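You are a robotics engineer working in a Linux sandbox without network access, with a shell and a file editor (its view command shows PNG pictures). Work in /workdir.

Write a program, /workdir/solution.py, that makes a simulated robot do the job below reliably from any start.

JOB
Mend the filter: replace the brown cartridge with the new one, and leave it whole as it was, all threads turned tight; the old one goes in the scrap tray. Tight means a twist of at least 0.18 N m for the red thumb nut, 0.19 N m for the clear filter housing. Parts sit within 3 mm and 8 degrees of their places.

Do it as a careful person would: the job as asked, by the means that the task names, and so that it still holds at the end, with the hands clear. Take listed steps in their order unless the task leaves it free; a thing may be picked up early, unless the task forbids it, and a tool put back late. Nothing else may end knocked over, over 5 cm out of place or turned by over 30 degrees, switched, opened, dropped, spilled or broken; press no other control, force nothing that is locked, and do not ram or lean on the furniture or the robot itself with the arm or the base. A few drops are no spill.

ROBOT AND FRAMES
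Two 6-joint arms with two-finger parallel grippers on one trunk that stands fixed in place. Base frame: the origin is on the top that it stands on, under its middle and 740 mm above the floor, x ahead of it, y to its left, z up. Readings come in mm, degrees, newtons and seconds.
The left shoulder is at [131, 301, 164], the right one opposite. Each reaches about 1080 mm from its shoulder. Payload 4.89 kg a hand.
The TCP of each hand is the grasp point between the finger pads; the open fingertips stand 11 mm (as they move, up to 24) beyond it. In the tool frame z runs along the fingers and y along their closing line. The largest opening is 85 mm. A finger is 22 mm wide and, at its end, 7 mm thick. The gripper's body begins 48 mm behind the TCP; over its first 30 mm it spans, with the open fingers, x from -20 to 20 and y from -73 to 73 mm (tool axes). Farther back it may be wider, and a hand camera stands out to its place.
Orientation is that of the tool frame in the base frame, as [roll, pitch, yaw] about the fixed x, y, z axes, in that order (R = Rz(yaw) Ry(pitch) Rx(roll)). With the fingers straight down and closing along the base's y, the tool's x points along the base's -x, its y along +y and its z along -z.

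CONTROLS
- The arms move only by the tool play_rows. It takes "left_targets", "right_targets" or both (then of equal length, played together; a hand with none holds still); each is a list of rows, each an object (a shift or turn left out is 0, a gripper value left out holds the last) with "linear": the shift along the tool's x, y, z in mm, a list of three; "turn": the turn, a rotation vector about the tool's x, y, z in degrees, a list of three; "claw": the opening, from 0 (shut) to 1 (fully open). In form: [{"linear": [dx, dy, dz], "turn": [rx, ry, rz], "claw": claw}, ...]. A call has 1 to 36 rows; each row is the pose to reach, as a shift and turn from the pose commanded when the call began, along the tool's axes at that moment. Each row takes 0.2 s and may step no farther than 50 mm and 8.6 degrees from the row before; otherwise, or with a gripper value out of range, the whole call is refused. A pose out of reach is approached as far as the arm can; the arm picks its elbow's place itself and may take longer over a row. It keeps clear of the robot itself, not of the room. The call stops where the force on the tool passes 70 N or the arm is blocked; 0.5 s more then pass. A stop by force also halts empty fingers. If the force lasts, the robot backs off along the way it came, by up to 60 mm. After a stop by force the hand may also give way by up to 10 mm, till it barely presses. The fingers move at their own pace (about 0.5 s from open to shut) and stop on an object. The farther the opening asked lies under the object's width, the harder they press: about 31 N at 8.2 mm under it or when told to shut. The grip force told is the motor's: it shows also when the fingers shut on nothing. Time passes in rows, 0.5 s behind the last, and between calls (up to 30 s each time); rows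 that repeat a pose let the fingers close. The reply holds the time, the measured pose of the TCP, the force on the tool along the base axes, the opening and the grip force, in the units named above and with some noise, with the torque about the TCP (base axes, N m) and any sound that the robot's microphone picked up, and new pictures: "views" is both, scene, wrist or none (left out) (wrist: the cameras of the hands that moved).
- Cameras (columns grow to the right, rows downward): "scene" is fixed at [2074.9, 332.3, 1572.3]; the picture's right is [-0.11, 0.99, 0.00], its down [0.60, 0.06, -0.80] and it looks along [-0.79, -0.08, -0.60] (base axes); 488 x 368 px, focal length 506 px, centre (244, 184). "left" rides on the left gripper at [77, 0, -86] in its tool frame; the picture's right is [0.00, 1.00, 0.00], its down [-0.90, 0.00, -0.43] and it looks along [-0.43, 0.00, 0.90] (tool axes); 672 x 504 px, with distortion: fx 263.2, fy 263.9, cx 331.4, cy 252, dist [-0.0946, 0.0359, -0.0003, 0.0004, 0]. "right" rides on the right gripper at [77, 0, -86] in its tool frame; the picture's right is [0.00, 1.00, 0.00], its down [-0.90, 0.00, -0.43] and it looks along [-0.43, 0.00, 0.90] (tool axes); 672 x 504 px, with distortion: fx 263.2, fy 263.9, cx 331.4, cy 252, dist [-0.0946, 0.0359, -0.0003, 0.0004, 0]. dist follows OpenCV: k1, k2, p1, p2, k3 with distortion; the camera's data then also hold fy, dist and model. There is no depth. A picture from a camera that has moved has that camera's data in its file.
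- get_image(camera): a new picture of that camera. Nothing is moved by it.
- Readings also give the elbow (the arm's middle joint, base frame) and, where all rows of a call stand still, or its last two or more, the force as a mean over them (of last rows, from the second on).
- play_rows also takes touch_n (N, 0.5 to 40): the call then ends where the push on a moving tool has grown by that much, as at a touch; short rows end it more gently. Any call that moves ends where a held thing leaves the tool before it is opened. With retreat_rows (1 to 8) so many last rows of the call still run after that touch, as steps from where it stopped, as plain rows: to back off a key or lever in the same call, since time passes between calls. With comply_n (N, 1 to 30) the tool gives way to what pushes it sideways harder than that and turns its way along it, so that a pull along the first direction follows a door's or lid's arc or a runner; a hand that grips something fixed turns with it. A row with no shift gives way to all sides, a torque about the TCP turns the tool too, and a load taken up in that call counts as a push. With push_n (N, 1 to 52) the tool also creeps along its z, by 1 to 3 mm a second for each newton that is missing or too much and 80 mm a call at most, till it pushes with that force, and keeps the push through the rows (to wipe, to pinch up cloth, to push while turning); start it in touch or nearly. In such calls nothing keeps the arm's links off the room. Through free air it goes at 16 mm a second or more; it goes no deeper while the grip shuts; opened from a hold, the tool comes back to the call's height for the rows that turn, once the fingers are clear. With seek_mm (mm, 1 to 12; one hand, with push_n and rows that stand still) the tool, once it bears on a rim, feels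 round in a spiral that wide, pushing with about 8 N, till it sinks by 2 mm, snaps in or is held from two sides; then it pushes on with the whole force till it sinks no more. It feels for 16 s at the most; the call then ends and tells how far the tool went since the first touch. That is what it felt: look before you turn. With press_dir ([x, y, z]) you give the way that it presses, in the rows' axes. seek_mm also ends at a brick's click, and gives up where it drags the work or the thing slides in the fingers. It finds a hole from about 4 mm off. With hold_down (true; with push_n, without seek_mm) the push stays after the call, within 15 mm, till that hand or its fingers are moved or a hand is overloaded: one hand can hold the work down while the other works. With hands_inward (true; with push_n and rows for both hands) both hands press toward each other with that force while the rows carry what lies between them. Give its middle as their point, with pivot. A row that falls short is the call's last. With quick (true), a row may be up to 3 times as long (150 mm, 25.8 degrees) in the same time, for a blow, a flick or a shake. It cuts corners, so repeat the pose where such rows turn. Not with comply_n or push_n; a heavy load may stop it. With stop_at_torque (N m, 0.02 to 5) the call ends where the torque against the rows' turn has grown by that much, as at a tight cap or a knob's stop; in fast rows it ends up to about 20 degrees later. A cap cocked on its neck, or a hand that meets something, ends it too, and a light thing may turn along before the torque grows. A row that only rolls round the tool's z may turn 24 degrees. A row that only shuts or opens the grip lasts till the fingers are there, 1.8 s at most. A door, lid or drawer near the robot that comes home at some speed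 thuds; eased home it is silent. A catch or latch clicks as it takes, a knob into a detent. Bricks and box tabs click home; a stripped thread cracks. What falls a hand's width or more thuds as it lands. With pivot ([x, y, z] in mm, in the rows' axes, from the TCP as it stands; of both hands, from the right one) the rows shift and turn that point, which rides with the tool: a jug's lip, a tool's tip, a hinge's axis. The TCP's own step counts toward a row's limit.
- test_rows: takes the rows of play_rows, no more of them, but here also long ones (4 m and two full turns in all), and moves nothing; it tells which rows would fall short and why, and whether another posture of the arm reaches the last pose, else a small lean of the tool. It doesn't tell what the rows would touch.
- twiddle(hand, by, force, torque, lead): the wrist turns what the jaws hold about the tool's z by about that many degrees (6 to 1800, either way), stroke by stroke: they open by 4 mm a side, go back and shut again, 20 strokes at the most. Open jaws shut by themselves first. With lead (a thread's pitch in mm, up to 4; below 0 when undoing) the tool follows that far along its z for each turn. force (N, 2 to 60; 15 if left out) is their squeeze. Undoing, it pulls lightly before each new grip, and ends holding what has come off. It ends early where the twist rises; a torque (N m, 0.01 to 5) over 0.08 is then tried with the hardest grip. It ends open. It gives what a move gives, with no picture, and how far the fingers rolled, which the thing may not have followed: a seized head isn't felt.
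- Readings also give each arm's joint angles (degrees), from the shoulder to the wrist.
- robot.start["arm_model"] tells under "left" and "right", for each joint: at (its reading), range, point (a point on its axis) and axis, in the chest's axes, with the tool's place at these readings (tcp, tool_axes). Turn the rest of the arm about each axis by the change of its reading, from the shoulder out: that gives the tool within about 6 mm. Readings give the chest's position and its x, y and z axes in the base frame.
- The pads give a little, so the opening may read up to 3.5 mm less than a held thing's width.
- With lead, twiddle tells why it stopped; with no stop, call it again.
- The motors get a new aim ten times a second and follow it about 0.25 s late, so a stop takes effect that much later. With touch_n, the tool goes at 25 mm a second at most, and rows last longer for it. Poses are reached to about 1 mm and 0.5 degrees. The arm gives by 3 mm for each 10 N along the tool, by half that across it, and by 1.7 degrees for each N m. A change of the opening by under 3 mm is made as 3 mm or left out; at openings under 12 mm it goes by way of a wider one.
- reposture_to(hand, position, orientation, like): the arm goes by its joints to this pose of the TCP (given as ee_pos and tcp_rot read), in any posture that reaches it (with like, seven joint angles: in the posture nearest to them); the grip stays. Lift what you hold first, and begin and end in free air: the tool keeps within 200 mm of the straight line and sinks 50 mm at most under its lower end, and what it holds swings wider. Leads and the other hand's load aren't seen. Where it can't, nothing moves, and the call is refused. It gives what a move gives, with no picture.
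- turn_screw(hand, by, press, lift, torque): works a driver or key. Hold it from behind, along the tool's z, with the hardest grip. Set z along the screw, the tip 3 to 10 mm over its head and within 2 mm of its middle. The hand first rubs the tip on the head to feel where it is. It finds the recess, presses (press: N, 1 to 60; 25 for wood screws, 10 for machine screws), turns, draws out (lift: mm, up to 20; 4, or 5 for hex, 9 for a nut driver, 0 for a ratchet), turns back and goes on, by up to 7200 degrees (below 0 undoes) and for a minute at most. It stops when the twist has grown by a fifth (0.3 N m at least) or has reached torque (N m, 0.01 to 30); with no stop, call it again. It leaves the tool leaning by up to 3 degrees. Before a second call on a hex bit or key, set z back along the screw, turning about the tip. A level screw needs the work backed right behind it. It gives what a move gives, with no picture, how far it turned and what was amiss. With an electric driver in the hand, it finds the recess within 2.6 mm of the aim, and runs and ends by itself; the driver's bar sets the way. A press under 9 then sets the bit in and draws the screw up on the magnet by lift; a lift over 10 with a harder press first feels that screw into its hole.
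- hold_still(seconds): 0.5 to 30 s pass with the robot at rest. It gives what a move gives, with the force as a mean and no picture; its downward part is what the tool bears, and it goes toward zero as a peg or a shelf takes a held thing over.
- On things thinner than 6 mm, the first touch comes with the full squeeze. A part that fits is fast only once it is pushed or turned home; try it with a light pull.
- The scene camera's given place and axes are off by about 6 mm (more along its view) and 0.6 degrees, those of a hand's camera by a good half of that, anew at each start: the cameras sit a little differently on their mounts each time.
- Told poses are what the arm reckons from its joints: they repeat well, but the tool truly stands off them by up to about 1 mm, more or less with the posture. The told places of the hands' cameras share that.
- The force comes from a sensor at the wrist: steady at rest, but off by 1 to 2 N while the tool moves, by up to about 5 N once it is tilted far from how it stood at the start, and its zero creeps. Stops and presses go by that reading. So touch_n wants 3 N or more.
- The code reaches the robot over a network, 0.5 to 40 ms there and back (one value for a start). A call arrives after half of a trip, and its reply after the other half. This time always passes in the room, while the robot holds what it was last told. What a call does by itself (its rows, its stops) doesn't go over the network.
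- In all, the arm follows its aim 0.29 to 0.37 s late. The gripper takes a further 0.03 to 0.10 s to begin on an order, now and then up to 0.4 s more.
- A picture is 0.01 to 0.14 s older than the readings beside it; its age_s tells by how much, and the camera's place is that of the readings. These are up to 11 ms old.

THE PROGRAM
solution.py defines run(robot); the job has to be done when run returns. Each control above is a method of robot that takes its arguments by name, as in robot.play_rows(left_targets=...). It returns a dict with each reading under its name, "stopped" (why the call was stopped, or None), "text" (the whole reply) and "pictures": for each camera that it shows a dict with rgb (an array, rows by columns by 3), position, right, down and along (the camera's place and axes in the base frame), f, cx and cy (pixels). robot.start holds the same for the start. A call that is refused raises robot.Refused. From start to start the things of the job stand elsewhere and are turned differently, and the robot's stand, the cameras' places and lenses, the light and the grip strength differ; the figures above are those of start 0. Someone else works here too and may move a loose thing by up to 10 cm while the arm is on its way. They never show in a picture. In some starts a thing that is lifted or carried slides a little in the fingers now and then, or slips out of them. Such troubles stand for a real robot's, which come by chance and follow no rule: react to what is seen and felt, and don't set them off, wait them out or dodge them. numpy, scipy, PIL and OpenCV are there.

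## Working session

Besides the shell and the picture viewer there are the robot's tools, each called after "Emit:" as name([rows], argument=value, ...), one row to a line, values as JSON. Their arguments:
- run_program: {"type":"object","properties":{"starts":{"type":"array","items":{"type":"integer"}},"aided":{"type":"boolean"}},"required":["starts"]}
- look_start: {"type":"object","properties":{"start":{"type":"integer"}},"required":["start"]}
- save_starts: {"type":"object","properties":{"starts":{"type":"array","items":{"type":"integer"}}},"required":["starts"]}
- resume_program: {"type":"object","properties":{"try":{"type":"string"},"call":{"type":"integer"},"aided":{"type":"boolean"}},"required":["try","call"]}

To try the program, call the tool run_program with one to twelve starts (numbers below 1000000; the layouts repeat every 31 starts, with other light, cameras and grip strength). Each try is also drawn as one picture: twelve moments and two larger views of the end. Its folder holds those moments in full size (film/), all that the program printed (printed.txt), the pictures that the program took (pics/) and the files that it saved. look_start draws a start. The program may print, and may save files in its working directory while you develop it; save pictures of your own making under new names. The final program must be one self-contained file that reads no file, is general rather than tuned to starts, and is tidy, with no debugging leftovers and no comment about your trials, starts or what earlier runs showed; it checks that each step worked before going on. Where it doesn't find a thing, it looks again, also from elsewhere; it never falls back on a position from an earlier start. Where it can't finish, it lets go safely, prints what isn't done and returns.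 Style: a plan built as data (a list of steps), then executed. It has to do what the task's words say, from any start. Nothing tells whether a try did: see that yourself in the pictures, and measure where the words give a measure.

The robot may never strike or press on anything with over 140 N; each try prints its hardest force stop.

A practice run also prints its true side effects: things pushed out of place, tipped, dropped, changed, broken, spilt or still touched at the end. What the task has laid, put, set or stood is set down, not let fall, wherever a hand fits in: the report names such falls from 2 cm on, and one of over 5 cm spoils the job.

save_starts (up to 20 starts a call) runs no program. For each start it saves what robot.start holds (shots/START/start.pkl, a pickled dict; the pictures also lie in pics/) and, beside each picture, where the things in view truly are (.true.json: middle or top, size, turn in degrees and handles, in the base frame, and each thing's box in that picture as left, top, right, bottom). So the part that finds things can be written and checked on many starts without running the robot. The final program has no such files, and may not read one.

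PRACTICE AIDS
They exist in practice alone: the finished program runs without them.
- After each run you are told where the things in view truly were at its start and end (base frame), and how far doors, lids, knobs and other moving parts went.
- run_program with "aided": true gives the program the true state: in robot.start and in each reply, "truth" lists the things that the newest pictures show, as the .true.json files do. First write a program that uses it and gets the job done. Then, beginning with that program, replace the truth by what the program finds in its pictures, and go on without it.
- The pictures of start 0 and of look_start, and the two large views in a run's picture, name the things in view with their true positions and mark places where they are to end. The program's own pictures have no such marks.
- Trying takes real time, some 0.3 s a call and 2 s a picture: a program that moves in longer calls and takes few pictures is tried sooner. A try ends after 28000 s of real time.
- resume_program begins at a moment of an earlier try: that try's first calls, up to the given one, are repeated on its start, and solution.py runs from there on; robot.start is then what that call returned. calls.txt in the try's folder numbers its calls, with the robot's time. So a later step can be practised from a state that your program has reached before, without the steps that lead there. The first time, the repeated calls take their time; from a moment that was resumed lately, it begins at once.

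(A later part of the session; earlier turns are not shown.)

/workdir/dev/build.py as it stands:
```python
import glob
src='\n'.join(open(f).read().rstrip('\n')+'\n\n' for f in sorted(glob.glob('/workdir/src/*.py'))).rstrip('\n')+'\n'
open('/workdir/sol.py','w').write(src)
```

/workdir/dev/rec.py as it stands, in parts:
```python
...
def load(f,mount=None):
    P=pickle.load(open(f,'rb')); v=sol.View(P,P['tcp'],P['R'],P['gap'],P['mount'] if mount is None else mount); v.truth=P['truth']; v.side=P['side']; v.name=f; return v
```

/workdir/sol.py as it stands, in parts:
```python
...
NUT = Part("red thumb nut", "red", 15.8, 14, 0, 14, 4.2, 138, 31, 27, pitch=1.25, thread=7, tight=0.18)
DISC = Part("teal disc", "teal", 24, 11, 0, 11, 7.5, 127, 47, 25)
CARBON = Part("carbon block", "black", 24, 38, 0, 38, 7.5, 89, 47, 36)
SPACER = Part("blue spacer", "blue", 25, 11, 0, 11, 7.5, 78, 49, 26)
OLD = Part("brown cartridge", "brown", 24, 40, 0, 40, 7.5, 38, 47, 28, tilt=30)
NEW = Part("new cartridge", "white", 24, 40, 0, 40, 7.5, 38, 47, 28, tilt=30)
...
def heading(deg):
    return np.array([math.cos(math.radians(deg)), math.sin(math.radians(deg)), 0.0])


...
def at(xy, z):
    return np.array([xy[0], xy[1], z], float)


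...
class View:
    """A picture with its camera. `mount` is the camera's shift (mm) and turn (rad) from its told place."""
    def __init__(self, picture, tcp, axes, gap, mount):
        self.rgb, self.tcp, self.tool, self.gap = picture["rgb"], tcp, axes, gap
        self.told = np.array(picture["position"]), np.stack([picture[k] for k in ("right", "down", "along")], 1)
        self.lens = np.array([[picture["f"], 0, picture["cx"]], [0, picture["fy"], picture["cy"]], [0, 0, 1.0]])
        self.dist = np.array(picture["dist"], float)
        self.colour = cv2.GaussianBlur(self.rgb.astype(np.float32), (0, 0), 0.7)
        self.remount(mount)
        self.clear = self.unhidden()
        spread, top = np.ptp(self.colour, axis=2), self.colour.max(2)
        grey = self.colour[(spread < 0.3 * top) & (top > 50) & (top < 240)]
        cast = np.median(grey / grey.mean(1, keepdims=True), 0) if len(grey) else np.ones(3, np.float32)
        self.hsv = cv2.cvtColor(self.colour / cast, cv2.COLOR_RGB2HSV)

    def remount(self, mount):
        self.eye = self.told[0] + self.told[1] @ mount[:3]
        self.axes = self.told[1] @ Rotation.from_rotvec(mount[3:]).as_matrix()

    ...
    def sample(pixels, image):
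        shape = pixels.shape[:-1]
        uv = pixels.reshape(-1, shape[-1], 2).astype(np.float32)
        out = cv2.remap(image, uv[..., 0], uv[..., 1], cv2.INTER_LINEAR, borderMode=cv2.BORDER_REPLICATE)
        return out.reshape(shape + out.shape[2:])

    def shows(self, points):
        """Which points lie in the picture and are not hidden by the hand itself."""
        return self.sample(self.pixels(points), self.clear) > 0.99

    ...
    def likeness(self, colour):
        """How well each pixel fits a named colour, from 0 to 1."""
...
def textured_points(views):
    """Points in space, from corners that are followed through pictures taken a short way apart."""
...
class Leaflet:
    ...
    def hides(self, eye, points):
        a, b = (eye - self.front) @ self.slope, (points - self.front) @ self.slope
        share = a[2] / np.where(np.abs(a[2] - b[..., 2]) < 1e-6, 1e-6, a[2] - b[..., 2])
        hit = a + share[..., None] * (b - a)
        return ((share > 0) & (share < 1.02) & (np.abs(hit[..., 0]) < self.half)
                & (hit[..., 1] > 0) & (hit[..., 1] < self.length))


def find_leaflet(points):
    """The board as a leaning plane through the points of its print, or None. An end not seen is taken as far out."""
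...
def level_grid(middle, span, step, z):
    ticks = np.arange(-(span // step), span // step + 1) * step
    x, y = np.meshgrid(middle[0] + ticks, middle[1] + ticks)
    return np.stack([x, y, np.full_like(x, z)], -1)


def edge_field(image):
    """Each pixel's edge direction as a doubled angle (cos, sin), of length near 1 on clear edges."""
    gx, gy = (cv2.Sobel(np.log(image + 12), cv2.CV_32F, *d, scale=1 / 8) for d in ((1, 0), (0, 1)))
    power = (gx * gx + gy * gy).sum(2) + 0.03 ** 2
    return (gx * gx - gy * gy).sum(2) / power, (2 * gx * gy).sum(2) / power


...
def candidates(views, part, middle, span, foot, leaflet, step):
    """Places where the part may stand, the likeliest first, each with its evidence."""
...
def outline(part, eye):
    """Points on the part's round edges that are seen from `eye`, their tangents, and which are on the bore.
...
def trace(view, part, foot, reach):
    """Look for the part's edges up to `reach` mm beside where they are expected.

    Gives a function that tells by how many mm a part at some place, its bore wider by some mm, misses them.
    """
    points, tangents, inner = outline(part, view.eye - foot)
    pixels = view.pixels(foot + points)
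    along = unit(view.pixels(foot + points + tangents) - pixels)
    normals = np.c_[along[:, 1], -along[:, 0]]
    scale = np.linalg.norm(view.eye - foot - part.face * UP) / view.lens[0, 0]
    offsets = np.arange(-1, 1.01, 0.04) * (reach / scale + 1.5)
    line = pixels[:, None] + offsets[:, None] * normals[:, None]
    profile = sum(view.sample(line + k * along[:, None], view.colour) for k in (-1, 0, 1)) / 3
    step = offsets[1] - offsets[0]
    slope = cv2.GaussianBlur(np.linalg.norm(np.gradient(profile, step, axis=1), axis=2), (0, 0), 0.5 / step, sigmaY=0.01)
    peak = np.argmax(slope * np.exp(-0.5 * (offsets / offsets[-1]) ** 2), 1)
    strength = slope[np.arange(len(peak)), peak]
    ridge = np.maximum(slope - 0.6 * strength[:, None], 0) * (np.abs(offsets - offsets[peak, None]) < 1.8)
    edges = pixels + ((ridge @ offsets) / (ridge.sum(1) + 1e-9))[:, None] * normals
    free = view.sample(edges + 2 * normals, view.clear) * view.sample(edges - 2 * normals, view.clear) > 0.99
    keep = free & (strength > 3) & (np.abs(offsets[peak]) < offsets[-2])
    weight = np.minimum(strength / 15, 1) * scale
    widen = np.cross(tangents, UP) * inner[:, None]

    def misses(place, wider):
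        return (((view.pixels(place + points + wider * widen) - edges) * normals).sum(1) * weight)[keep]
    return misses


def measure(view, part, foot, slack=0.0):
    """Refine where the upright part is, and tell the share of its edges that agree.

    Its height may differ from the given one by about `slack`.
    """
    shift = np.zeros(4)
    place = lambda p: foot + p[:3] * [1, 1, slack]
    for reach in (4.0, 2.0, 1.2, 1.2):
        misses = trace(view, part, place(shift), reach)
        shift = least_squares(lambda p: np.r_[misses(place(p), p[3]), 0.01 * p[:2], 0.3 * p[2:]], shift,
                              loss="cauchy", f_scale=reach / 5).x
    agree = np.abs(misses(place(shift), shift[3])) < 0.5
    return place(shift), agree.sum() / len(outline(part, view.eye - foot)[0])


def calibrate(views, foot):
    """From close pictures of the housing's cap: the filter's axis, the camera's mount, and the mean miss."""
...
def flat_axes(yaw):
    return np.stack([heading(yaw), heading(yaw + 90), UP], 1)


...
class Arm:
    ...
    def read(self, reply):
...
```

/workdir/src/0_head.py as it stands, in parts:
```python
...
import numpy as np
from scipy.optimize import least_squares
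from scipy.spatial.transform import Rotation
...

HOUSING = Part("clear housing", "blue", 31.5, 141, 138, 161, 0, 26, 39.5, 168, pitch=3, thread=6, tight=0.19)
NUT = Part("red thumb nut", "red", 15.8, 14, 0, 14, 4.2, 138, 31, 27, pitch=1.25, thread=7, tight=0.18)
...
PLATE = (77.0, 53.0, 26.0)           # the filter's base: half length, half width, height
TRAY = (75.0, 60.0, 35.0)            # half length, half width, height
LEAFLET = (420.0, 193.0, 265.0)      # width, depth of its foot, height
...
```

View /workdir/dev/z.png

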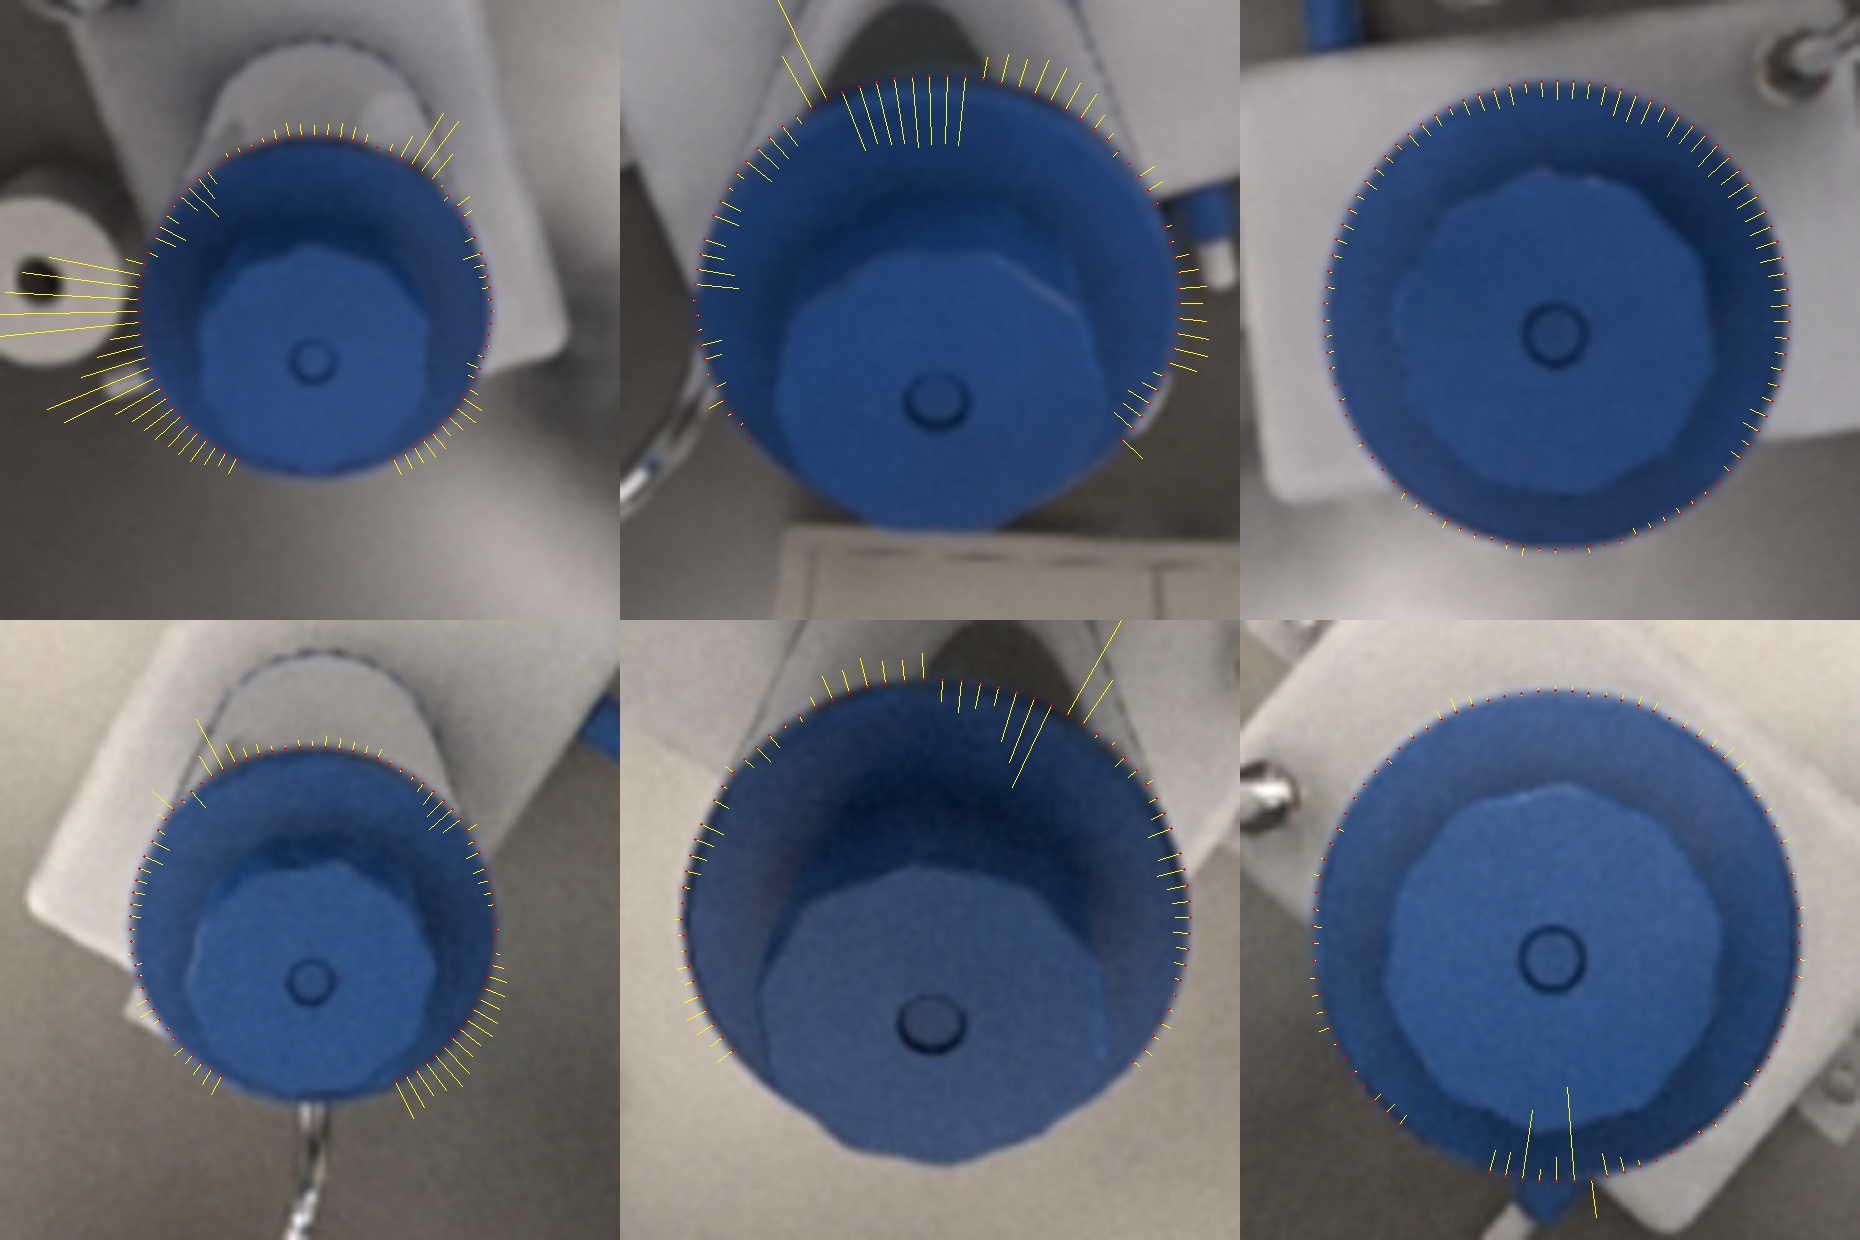

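```bash
cd /workdir; python3 - <<'E'
s=open('/workdir/src/b1_view.py').read()
s=s.replace('''        self.remount(mount)
        self.clear''','''        self.light = (self.rgb.astype(np.float32) / 255) ** GAMMA
        self.remount(mount)
        self.clear''',1)
open('/workdir/src/b1_view.py','w').write(s)
s=open('/workdir/src/b2_find.py').read()
s=s.replace('''view.sample(line + k * along[:, None], view.colour) for k in (-1, 0, 1)) / 3
''','''view.sample(line + k * along[:, None], view.light) for k in (-1, 0, 1)) / 3
    profile *= 255 / GAMMA * (profile.mean((1, 2), keepdims=True) + 0.002) ** (1 / GAMMA - 1)
''').replace('(0, 0), 0.5 / step, sigmaY=0.01)','(0, 0), 0.6 / step, sigmaY=0.01)').replace('''slope = cv2.GaussianBlur(np.linalg.norm(np.gradient(profile, step, axis=1), axis=2), (0, 0), 0.6 / step, sigmaY=0.01)''','''slope = np.linalg.norm(gaussian_filter1d(profile, 0.7 / step, axis=1, order=1, mode="nearest"), axis=2) / step''')
s=s.replace("offsets = np.arange(-1, 1.01, 0.04) * (reach / scale + 1.5)","offsets = np.linspace(-1, 1, 61) * (reach / scale + 3)")
s=s.replace("peak = np.argmax(slope * np.exp(-0.5 * (offsets / offsets[-1]) ** 2), 1)","peak = np.argmax(slope * np.exp(-0.5 * (offsets / (reach / scale)) ** 2), 1)")
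s=s.replace("(np.abs(offsets[peak]) < offsets[-2])","(strength > 0.3 * slope.max(1))")
s=s.replace('''    strength = slope[np.arange(len(peak)), peak]
    ridge = np.maximum(slope - 0.6 * strength[:, None], 0) * (np.abs(offsets - offsets[peak, None]) < 1.8)
    edges = pixels + ((ridge @ offsets) / (ridge.sum(1) + 1e-9))[:, None] * normals
''','''    strength, beside = slope[np.arange(len(peak)), peak], offsets[peak]
    for _ in range(3):
        ridge = np.maximum(slope - 0.5 * strength[:, None], 0) * (np.abs(offsets - beside[:, None]) < 1.8)
        beside = (ridge @ offsets) / (ridge.sum(1) + 1e-9)
    edges = pixels + beside[:, None] * normals
''')
open('/workdir/src/b2_find.py','w').write(s)
s=open('/workdir/src/0_head.py').read()
s=s.replace("from scipy.optimize","from scipy.ndimage import gaussian_filter1d\nfrom scipy.optimize")+"GAMMA = 2.2                          # of the cameras\n"
open('/workdir/src/0_head.py','w').write(s)
E
python3 dev/build.py; cat > /tmp/t6.py <<'E'
import sys; sys.path[:0]=['/workdir','/workdir/dev']
import pickle, glob, numpy as np, cv2, rec, time, sol, dataclasses
from sol import *
np.set_printoptions(precision=2,suppress=True,linewidth=200)
def go(show):
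    ms=[];Z=[];E=[]
    for d in sorted(glob.glob('runs/015_*')):
        V=[rec.load(f) for f in sorted(glob.glob(d+'/v*c.pkl'))]
        if not V: continue
        F=np.array([t for v in V for t in v.truth if 'housing' in t['name']][0]['centre'][:2])
        p,m,miss=calibrate(V,at(F+[3,-2],26)); ms.append(miss); Z.append(m[:3]); E.append(p[:2]-F)
        if show:
            print(d[-2:],p[:2]-F,m[:3],np.degrees(m[3:]),round(miss,3))
            print('     ',*[q-p for q,a in (measure(v,sol.HOUSING,p,2) for v in V)])
    return round(np.mean(ms),3),np.mean(Z,0),np.std(Z,0),np.std(E)
H=sol.HOUSING
if __name__=='__main__':
  from multiprocessing import Pool
  def job(a):
    g,r,f,w=a; sol.GAMMA=g; sol.HOUSING=dataclasses.replace(H,radius=r,face=f,wall=w); return a,go(0)
  with Pool(8) as P:
    for r in P.map(job,[(g,31.5,141,137.5) for g in (1,1.5,2.2,2.6)]+[(2.2,*x) for x in ((31.5,141,137),(31.5,140,137),(31.5,142,138),(31,141,137),(32,141,137),(32,141,138),(31.75,141,137),(31.5,141,136),(31.5,142,137))]): print(r)
E
nproc; time OMP_NUM_THREADS=1 python3 /tmp/t6.py
```

```text
2
((1, 31.5, 141, 137.5), (np.float64(0.23), array([1.08, 0.79, 1.08]), array([1.52, 1.39, 2.67]), np.float64(0.7461593322281872)))
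((1.5, 31.5, 141, 137.5), (np.float64(0.254), array([1.08, 0.79, 1.45]), array([1.51, 1.4 , 2.65]), np.float64(0.7638959081320085)))
((2.2, 31.5, 141, 137.5), (np.float64(0.295), array([1.11, 0.79, 1.86]), array([1.5 , 1.43, 2.64]), np.float64(0.7813164099068024)))
((2.6, 31.5, 141, 137.5), (np.float64(0.319), array([1.12, 0.81, 2.05]), array([1.5 , 1.44, 2.65]), np.float64(0.7818480023490965)))
((2.2, 31.5, 141, 137), (np.float64(0.292), array([1.12, 0.68, 1.79]), array([1.5 , 1.42, 2.65]), np.float64(0.7852720683575501)))
((2.2, 31.5, 140, 137), (np.float64(0.322), array([1.19, 0.38, 2.64]), array([1.5 , 1.43, 2.64]), np.float64(0.8120441631876809)))
((2.2, 31.5, 142, 138), (np.float64(0.29), array([1.04, 1.24, 1.07]), array([1.5 , 1.42, 2.62]), np.float64(0.7629886534602165)))
((2.2, 31, 141, 137), (np.float64(0.389), array([1.17, 1.04, 4.23]), array([1.45, 1.46, 2.62]), np.float64(0.8235685899973648)))
((2.2, 32, 141, 137), (np.float64(0.254), array([ 1.05,  0.54, -0.83]), array([1.53, 1.41, 2.67]), np.float64(0.7483473337171982)))
((2.2, 32, 141, 138), (np.float64(0.27), array([ 1.02,  0.74, -0.72]), array([1.54, 1.41, 2.66]), np.float64(0.7528997324315131)))
((2.2, 31.75, 141, 137), (np.float64(0.262), array([1.09, 0.59, 0.51]), array([1.52, 1.41, 2.66]), np.float64(0.7651496106355691)))
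((2.2, 31.5, 141, 136), (np.float64(0.293), array([1.13, 0.45, 1.64]), array([1.5 , 1.42, 2.66]), np.float64(0.7910426387454236)))
((2.2, 31.5, 142, 137), (np.float64(0.281), array([1.05, 1.01, 0.93]), array([1.5 , 1.42, 2.63]), np.float64(0.7657386912514932)))
real	2m53.038s
user	5m6.501s
sys	0m6.894s
```

```bash
cd /workdir; python3 - <<'E'
s=open('/workdir/src/b1_view.py').read()
s=s.replace('''        self.light = (self.rgb.astype(np.float32) / 255) ** GAMMA
''','',1)
open('/workdir/src/b1_view.py','w').write(s)
s=open('/workdir/src/b2_find.py').read()
s=s.replace('''view.light) for k in (-1, 0, 1)) / 3
    profile *= 255 / GAMMA * (profile.mean((1, 2), keepdims=True) + 0.002) ** (1 / GAMMA - 1)
''','''view.colour) for k in (-1, 0, 1)) / 3
''').replace('0.7 / step, axis=1','0.4 / step, axis=1')
open('/workdir/src/b2_find.py','w').write(s)
s=open('/workdir/src/0_head.py').read()
s=s.replace("GAMMA = 2.2                          # of the cameras\n","").replace('31.5, 141, 138,','31.7, 141, 137,')
open('/workdir/src/0_head.py','w').write(s)
E
python3 dev/build.py; cat > /tmp/t8.py <<'E'
import sys; sys.path[:0]=['/workdir','/workdir/dev']
import pickle, glob, numpy as np, cv2, rec, time, sol, dataclasses
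from sol import *
np.set_printoptions(precision=2,suppress=True,linewidth=200)
def load(f,m=np.zeros(6)):
    P=pickle.load(open(f,'rb')); v=View(P,P['tcp'],P['R'],P['gap'],m); v.truth=P.get('truth'); return v
F=np.array([226.3,-14.1,26])
V=[]
for f in sorted(glob.glob('runs/004*/*.pkl')+glob.glob('runs/005*/b*.pkl')+glob.glob('runs/013*/*.pkl')):
    try: v=load(f)
    except Exception as e: print(f,e); continue
    c=candidates([v],HOUSING,F,30,26,None,1.0)
    print(f,v.tcp,v.gap,c)
    if c and c[0][1]>0.4 and v.tcp[2]<350: V.append(v)
E
python3 /tmp/t8.py
```

```text
runs/004_start3/a0.pkl [225.8 -14.1 260.7] 85.1 [(array([228.3, -15.1,  26. ]), 0.6544499397277832)]
runs/004_start3/a1.pkl [226.1 -14.3 219.7] 85.1 [(array([229.3, -15.1,  26. ]), 0.48131635785102844)]
runs/004_start3/a2.pkl [225.9 -14.5 219.5] 85.1 [(array([225.3, -17.1,  26. ]), 0.5479155778884888)]
runs/004_start3/a3.pkl [225.5  76.1 130.2] 85.1 []
runs/004_start3/s.pkl 'fy'
runs/005_start3/b0.pkl [226.2 -13.9 194. ] 39.6 []
runs/005_start3/b1.pkl [225.8 -13.9 197.5] 59.6 [(array([230.3, -16.1,  26. ]), 0.3772316873073578)]
runs/005_start3/b2.pkl [225.9 -14.2 200.5] 57.5 [(array([231.3, -15.1,  26. ]), 0.3499276041984558)]
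runs/005_start3/b3.pkl [222.5 -13.9 207.9] 38.0 []
runs/013_start3/h0.pkl [520.4 120.  329.7] 85.1 []
runs/013_start3/h1.pkl [520.4 120.  329.7] 85.1 []
runs/013_start3/h2.pkl [520.4 120.  329.7] 85.1 []
runs/013_start3/m0.pkl [226.2 -14.  299.5] 85.1 [(array([225.3, -15.1,  26. ]), 0.7423862218856812)]
runs/013_start3/m1.pkl [330.6  90.5 261.1] 85.1 [(array([230.3, -12.1,  26. ]), 0.3048855662345886)]
runs/013_start3/m2.pkl [359.3  58.4 180.1] 85.1 [(array([237.3,  -8.1,  26. ]), 0.3923925459384918)]
runs/013_start3/m3.pkl [169.8 100.5 329.6] 85.1 [(array([224.3, -11.1,  26. ]), 0.6354289054870605)]
runs/013_start3/m4.pkl [129.8 129.5 399.8] 85.1 []
runs/013_start3/m5.pkl [169.6   1.5 328.8] 85.1 [(array([224.3, -15.1,  26. ]), 0.7052456140518188)]
```

```bash
cd /workdir; cat > /tmp/t8.py <<'E'
import sys; sys.path[:0]=['/workdir','/workdir/dev']
import pickle, glob, numpy as np, cv2, rec, time, sol, dataclasses
from sol import *
np.set_printoptions(precision=2,suppress=True,linewidth=200)
def load(f,m=np.zeros(6)):
    P=pickle.load(open(f,'rb')); v=View(P,P['tcp'],P['R'],P['gap'],m); v.truth=P.get('truth'); return v
F=np.array([226.3,-14.1,26])
V=[load(f) for f in ('runs/004_start3/a0.pkl','runs/004_start3/a1.pkl','runs/004_start3/a2.pkl','runs/013_start3/m0.pkl','runs/013_start3/m3.pkl','runs/013_start3/m5.pkl')]
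p,m,miss=calibrate(V,F); print(p,m[:3],np.degrees(m[3:]),miss)
for n,part,xy in (('007_start3/p_carbon',CARBON,(300,-170)),('007_start3/p_disc',DISC,(220,-160)),('007_start3/p_nut',NUT,(151,-140)),('008_start3/p_spacer',SPACER,(400,-109))):
    v=load(f'runs/{n}.pkl',m); c=candidates([v],part,xy,120,0,None,1.0); print(n,v.tcp,c,measure(v,part,c[0][0]),measure(v,part,c[0][0],2))
for n,part in (('carbon',CARBON),('disc',DISC),('nut',NUT),('spacer',SPACER)):
    v=load(f'runs/010_start3/f_{n}.pkl',m); g=v.tcp+v.tool[:,2]*part.grip
    for sl in (0,1,4):
        q,a=measure(v,part,g,sl); print(n,sl,(q-v.tcp)@v.tool,round(a,2),end=' | ')
    print()
v=load('runs/012_start3/g0.pkl',m); g=v.tcp+v.tool[:,2]*168
for sl in (0,1,4): q,a=measure(v,HOUSING,g,sl); print((q-v.tcp)@v.tool,round(a,2))
for f in sorted(glob.glob('runs/00[678]*/[cde]*.pkl')):
    v=load(f,m); print(f[5:8],f[-7:-4],np.round(v.tcp),end=' ')
    for part in (NUT,DISC,CARBON,SPACER,OLD,NEW,HOUSING):
        c=candidates([v],part,(280,-80),220,0,None,1.5); print(part.colour,*[f'({p[0]:.0f},{p[1]:.0f}:{e:.2f})' for p,e in c],end=' ')
    print()
E
python3 /tmp/t8.py
```

```text
[225.81 -14.33  26.  ] [-0.22 -2.71 -8.03] [-0.12  0.3  -0.02] 0.3962147596835335
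007_start3/p_carbon [ 299.9 -170.7   90.2] [(array([ 300., -170.,    0.]), 0.7656275033950806)] (array([ 299.74, -169.8 ,    0.  ]), np.float64(0.7416666666666667)) (array([ 301.38, -169.82,   -2.21]), np.float64(0.9583333333333334))
007_start3/p_disc [ 219.7 -159.8   90.2] [(array([ 220., -160.,    0.]), 0.7989004850387573)] (array([ 219.92, -159.67,    0.  ]), np.float64(0.725)) (array([ 221.77, -159.83,   -2.91]), np.float64(0.8333333333333334))
007_start3/p_nut [ 150.1 -139.1   90.5] [(array([ 151., -140.,    0.]), 0.7389793395996094)] (array([ 151.37, -140.41,    0.  ]), np.float64(0.725)) (array([ 153.91, -140.52,   -5.27]), np.float64(0.9666666666666667))
008_start3/p_spacer [ 399.6 -110.4   89.9] [(array([ 401., -110.,    0.]), 0.7992231845855713)] (array([ 400.27, -109.49,    0.  ]), np.float64(0.6583333333333333)) (array([ 402.3 , -109.5 ,   -3.07]), np.float64(0.85))
carbon 0 [-0.66  0.04 36.  ] 0.5 | carbon 1 [-1.5   0.03 37.92] 0.62 | carbon 4 [-1.51  0.03 37.93] 0.61 | 
disc 0 [-1.97  0.03 25.  ] 0.5 | disc 1 [-2.79 -0.16 26.64] 0.53 | disc 4 [-2.8  -0.16 26.66] 0.53 | 
nut 0 [-1.53 -0.27 27.  ] 0.56 | nut 1 [-2.74 -0.27 28.68] 0.64 | nut 4 [-2.78 -0.27 28.73] 0.64 | 
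spacer 0 [-0.75 -0.07 26.  ] 0.52 | spacer 1 [-1.59 -0.05 27.72] 0.6 | spacer 4 [-1.6  -0.05 27.73] 0.6 | 
[ -0.3    0.11 168.  ] 0.46
[ -0.17   0.11 167.63] 0.44
[  0.     0.12 167.16] 0.46
006 /c0 [226. -14. 351.] red teal black (222,19:0.18) (140,2:0.11) blue brown white (322,-71:0.82) blue 
006 /c1 [421. -10. 260.] red teal black blue brown white (324,-71:0.72) blue (416,-12:0.81) 
006 /c2 [226. -14. 200.] red teal black blue brown white (322,-71:0.71) blue 
006 /c3 [276. -14. 151.] red teal black blue brown white blue 
006 /c4 [225. -14. 166.] red teal black blue brown white blue 
006 /c5 [226. -14. 181.] red teal black blue brown white (322,-71:0.82) blue 
007 /d0 [226. -14. 230.] red teal black (100,-186:0.13) (397,-23:0.11) blue brown white (322,-71:0.82) blue (414,-14:0.42) 
007 /d1 [226. -15. 190.] red (151,-137:0.73) teal black blue brown white (322,-71:0.58) blue 
007 /d2 [226. -14. 153.] red (151,-138:0.69) teal black blue brown white blue 
007 /d3 [226. -14. 230.] red (151,-137:0.75) teal black (266,-14:0.14) (80,-170:0.13) (236,-10:0.12) blue brown white blue 
007 /d4 [226. -14. 180.] red (151,-137:0.71) teal (218,-156:0.77) black (288,-10:0.16) (246,-16:0.11) blue brown white (322,-71:0.55) blue 
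007 /d5 [226. -14. 126.] red (151,-138:0.71) teal (220,-158:0.76) black blue brown white blue 
007 /d6 [226. -14. 230.] red (151,-137:0.74) teal (218,-156:0.80) black (394,-12:0.24) blue brown white blue 
007 /d7 [226. -14. 170.] red (151,-140:0.70) teal (218,-156:0.77) black (300,-168:0.78) (274,-136:0.15) blue brown white (322,-71:0.49) blue 
007 /d8 [226. -14. 120.] red (151,-138:0.70) teal (220,-158:0.76) black (270,-130:0.12) blue brown white blue 
007 /d9 [226. -14. 101.] red (151,-140:0.69) teal (220,-158:0.76) black blue brown white blue 
008 /e0 [226. -14. 104.] red (151,-138:0.69) teal (220,-158:0.76) black blue brown white blue 
008 /e1 [226.  -9. 239.] red (152,-137:0.77) teal (220,-158:0.80) black (300,-168:0.79) (394,-10:0.17) blue (400,-110:0.78) brown (226,-11:0.50) white (322,-71:0.80) blue (416,-14:0.38) 
008 e10 [226.  -8. 194.] red (152,-137:0.76) teal (220,-156:0.80) black (300,-168:0.79) blue (398,-110:0.78) brown white blue (418,-14:0.46) 
008 e11 [226.  -9.  75.] red (151,-138:0.73) teal (220,-158:0.76) black (298,-168:0.76) blue (398,-108:0.77) brown white blue 
008 /e2 [226.  -9. 180.] red (152,-137:0.75) teal (220,-156:0.80) black (300,-168:0.78) (390,-11:0.13) (288,-138:0.10) blue (400,-108:0.78) brown (226,-8:0.25) white (322,-71:0.80) blue (410,-12:0.27) 
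008 /e3 [226.  -9.  75.] red (151,-138:0.72) teal (220,-158:0.77) black (298,-167:0.76) blue (398,-108:0.78) brown white (322,-71:0.77) blue 
008 /e4 [226.  -9.  74.] red (151,-138:0.73) teal (220,-158:0.77) black (298,-167:0.76) blue (398,-108:0.78) brown white (322,-71:0.78) blue 
008 /e5 [226.  -9. 209.] red (152,-137:0.76) teal (220,-156:0.80) black (300,-168:0.78) (397,-18:0.13) (284,-142:0.11) blue (400,-110:0.79) brown white (322,-71:0.81) blue (414,-14:0.37) 
008 /e6 [490. 184.  40.] red teal black blue brown white blue 
008 /e7 [226.  -9. 208.] red (151,-137:0.76) teal (218,-158:0.79) black (298,-168:0.77) (396,-17:0.12) (288,-140:0.10) blue (400,-110:0.78) brown white (322,-71:0.81) (226,-2:0.44) blue (414,-14:0.43) 
008 /e8 [323. -67. 109.] red (151,-140:0.72) teal (222,-158:0.79) black (300,-168:0.80) blue (398,-108:0.81) brown white (324,-71:0.73) blue 
008 /e9 [324. -67.  37.] red (151,-138:0.60) teal (220,-158:0.80) black (300,-168:0.77) blue (398,-108:0.79) brown white (324,-72:0.12) blue 
```

```bash
cd /workdir; python3 - <<'E'
s=open('/workdir/src/b2_find.py').read()
a=s.index('def measure(view')
s=s[:a]+'''def measure(view, part, foot, slack):
    """Refine where the upright part is, within about `slack` mm along x, y, z; tell the share of edges that agree."""
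    shift = np.zeros(4)
    place = lambda p: foot + p[:3] * slack
    for reach in (4.0, 2.0, 1.2, 1.2):
        misses = trace(view, part, place(shift), reach)
        shift = least_squares(lambda p: np.r_[misses(place(p), p[3]), 0.8 * p], shift, loss="cauchy",
                              f_scale=reach / 4).x
    agree = np.abs(misses(place(shift), shift[3])) < 0.6
    return place(shift), agree.sum() / len(outline(part, view.eye - foot)[0])


def calibrate(sightings, axis):
    """From pictures (view, part) of parts that are screwed on: the filter's axis, the camera's mount, the mean miss."""
    fit, scale = np.r_[axis[:2], np.zeros(6)], np.array([3, 3, 3, 0.006, 0.006, 0.006])
    places = []
    for view, part in sightings:
        found = candidates([view], part, axis, 25, part.seat, None, 1.0) or [(at(axis, part.seat), 0)]
        places.append(measure(view, part, found[0][0], (5, 5, 2))[0])
    for _ in range(3):
        traces = [trace(view, part, place, 1.5) for (view, part), place in zip(sightings, places)]

        def misses(p):
            for view, _ in sightings:
                view.remount(p[2:] * scale)
            return np.concatenate([t(at(p, part.seat), 0) for t, (_, part) in zip(traces, sightings)] + [1.5 * p[2:]])
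        fit = least_squares(misses, fit, loss="soft_l1", f_scale=0.25).x
        miss = np.abs(misses(fit)).mean()
        places = [at(fit, part.seat) for _, part in sightings]
    return at(fit, 0), fit[2:] * scale, miss


def find_turn(views, axis):
    """How the filter's base is turned: by its straight edges, and the blue inlet on its back."""
    grid = level_grid(axis, 110, 1.5, PLATE[2])
    fields = []
    for view in views:
        pixels = view.pixels(grid)
        fields.append(np.stack(edge_field(view.sample(pixels, view.colour)), -1) * view.shows(grid)[..., None])
    field, blue = sum(fields), [v.likeness("blue") for v in views]
    share = np.linspace(-0.85, 0.85, 30)
    sides = [np.c_[share * PLATE[0], np.full(30, s * PLATE[1]), 0 * share] for s in (-1, 1)]
    ends = [np.c_[np.full(30, s * PLATE[0]), share * PLATE[1], 0 * share] for s in (-1, 1)]

    def straightness(yaw):
        def along(edge):
            beside = [(edge * k) @ flat_axes(yaw).T + at(axis, 0) for k in np.linspace(0.9, 1.1, 11)]
            return View.sample((np.array(beside) - grid[0, 0])[..., :2] / 1.5, field).mean(1) @ heading(2 * yaw)[:2]
        return sum((-along(e)).max() for e in sides) + sum(along(e).max() for e in ends)

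    def inlet(yaw):
        points = at(axis, 0) + level_grid(INLET, 8, 2, INLET[2]) @ flat_axes(yaw).T
        return sum((v.sample(v.pixels(points), b) * v.shows(points)).mean() for v, b in zip(views, blue))

    yaw = max(range(0, 180, 2), key=straightness)
    return max((yaw, yaw + 180), key=inlet)


def find_tray(views, middle, span, leaflet):
    """The red tray's middle and turn, or None."""
    step = 3.0
    grid = level_grid(middle, span + 110, step, TRAY[2] - 5)
    red, seen = 0, 0
    for view in views:
        shown = view.shows(grid) & ~(leaflet.hides(view.eye, grid) if leaflet else np.zeros(1, bool))
        red, seen = red + view.sample(view.pixels(grid), view.likeness("red")) * shown, seen + shown
    red, seen = np.minimum(red / np.maximum(0.7 * seen, 0.7), 1).astype(np.float32), np.minimum(seen, 1).astype(np.float32)
    best = (0.22, None)
    for yaw in range(0, 180, 5):
        x, y = np.moveaxis(np.abs(level_grid((0, 0), 125, step, 0) @ flat_axes(yaw))[..., :2], -1, 0)
        beyond = np.maximum(x - TRAY[0], y - TRAY[1])
        inside, around = (beyond < 0).astype(np.float32), ((beyond > 0) & (beyond < 25)).astype(np.float32)
        score = (cv2.filter2D(1.5 * red - 0.5 * seen, -1, inside) - cv2.filter2D(red, -1, around)) / inside.sum()
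        score[np.hypot(grid[..., 0] - middle[0], grid[..., 1] - middle[1]) > span] = 0
        if score.max() > best[0]:
            best = score.max(), (at(grid.reshape(-1, 3)[score.argmax()], 0), yaw)
    return best[1]
'''
s=s.replace('''        return ((share > 0) & (share < 1.02)''','''        return ((share > 0) & (share < 1.02)''')
open('/workdir/src/b2_find.py','w').write(s)
s=open('/workdir/src/0_head.py').read()
s=s.replace('TRAY = (','INLET = (-49.0, 62.0, 14.0)          # in the base\'s own frame\nTAP = ((60.0, 34.0), (126.0, 54.0), 120.0)   # foot, mouth, height\nTRAY = (')
open('/workdir/src/0_head.py','w').write(s)
E
python3 dev/build.py; cat > /tmp/t5.py <<'E'
import sys; sys.path[:0]=['/workdir','/workdir/dev']
import pickle, glob, numpy as np, cv2, rec, time
from sol import *
np.set_printoptions(precision=1,suppress=True,linewidth=200)
for d in sorted(glob.glob('runs/015_*')):
    V=[rec.load(f) for f in sorted(glob.glob(d+'/v*.pkl'))]
    T={}
    for v in V[::-1]:
        for t in v.truth: T[t['name']]=t
    t0=time.time()
    Lf=find_leaflet(np.concatenate([textured_points(V[3*k:3*k+3]) for k in range(4)]))
    S=V[0:12:3]+V[2:12:3]
    F=candidates(S,HOUSING,(250,0),600,26,Lf,2.5)[0][0]
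    tt=T.get('filter scrap',{})
    print(d[-2:],'turn',find_turn(S,F),find_turn(V[12:],F) if V[12:] else None,T['clear filter housing']['yaw']%360,'tray',find_tray(S,F,500,Lf),find_tray(V[12:],F,500,Lf) if V[12:] else None,tt.get('top'),tt.get('yaw',0)%180,round(time.time()-t0,1))
E
python3 /tmp/t5.py | sed 's/array//g'
```

```text
62 turn 46 44 45.0 tray (([334., 282.,   0.]), 10) (([340., 279.,   0.]), 10) [338.0, 280.0, 4.0] 9.0 18.5
63 turn 44 None 45.0 tray (([338.5,  71. ,   0. ]), 80) None [344.0, 70.0, 4.0] 81.0 10.2
66 turn 272 272 270.0 tray (([ 131. , -230.5,    0. ]), 70) (([ 134. , -224.5,    0. ]), 70) [133.0, -224.0, 4.0] 72.0 16.1
67 turn 44 None 45.0 tray (([231., 126.,   0.]), 70) None [235.0, 127.0, 4.0] 70.0 9.7
70 turn 90 270 270.0 tray (([ 133.5, -229. ,    0. ]), 90) (([ 133.5, -232. ,    0. ]), 90) [130.0, -233.0, 4.0] 91.0 16.3
73 turn 270 None 270.0 tray (([  39.5, -218.5,    0. ]), 115) None [30.0, -229.0, 4.0] 120.0 11.3
77 turn 270 None 270.0 tray (([ 165.5, -106.5,    0. ]), 115) None [163.0, -107.0, 4.0] 118.0 11.0
80 turn 90 90 90.0 tray (([183., 258.,   0.]), 90) (([180., 252.,   0.]), 90) [183.0, 258.0, 4.0] 89.0 15.4
81 turn 90 90 90.0 tray (([449.5, 276. ,   0. ]), 110) (([449.5, 279. ,   0. ]), 110) [449.0, 281.0, 4.0] 110.0 15.4
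86 turn 136 134 135.0 tray (([ 16.5, 194. ,   0. ]), 110) (([ 10.5, 203. ,   0. ]), 110) [12.0, 206.0, 4.0] 112.0 17.3
88 turn 46 46 45.0 tray (([310. , 348.5,   0. ]), 70) (([313. , 360.5,   0. ]), 65) [310.0, 352.0, 4.0] 67.0 16.1
90 turn 136 134 135.0 tray (([172.5, 214.5,   0. ]), 125) (([172.5, 214.5,   0. ]), 125) [171.0, 217.0, 4.0] 123.0 16.1
```

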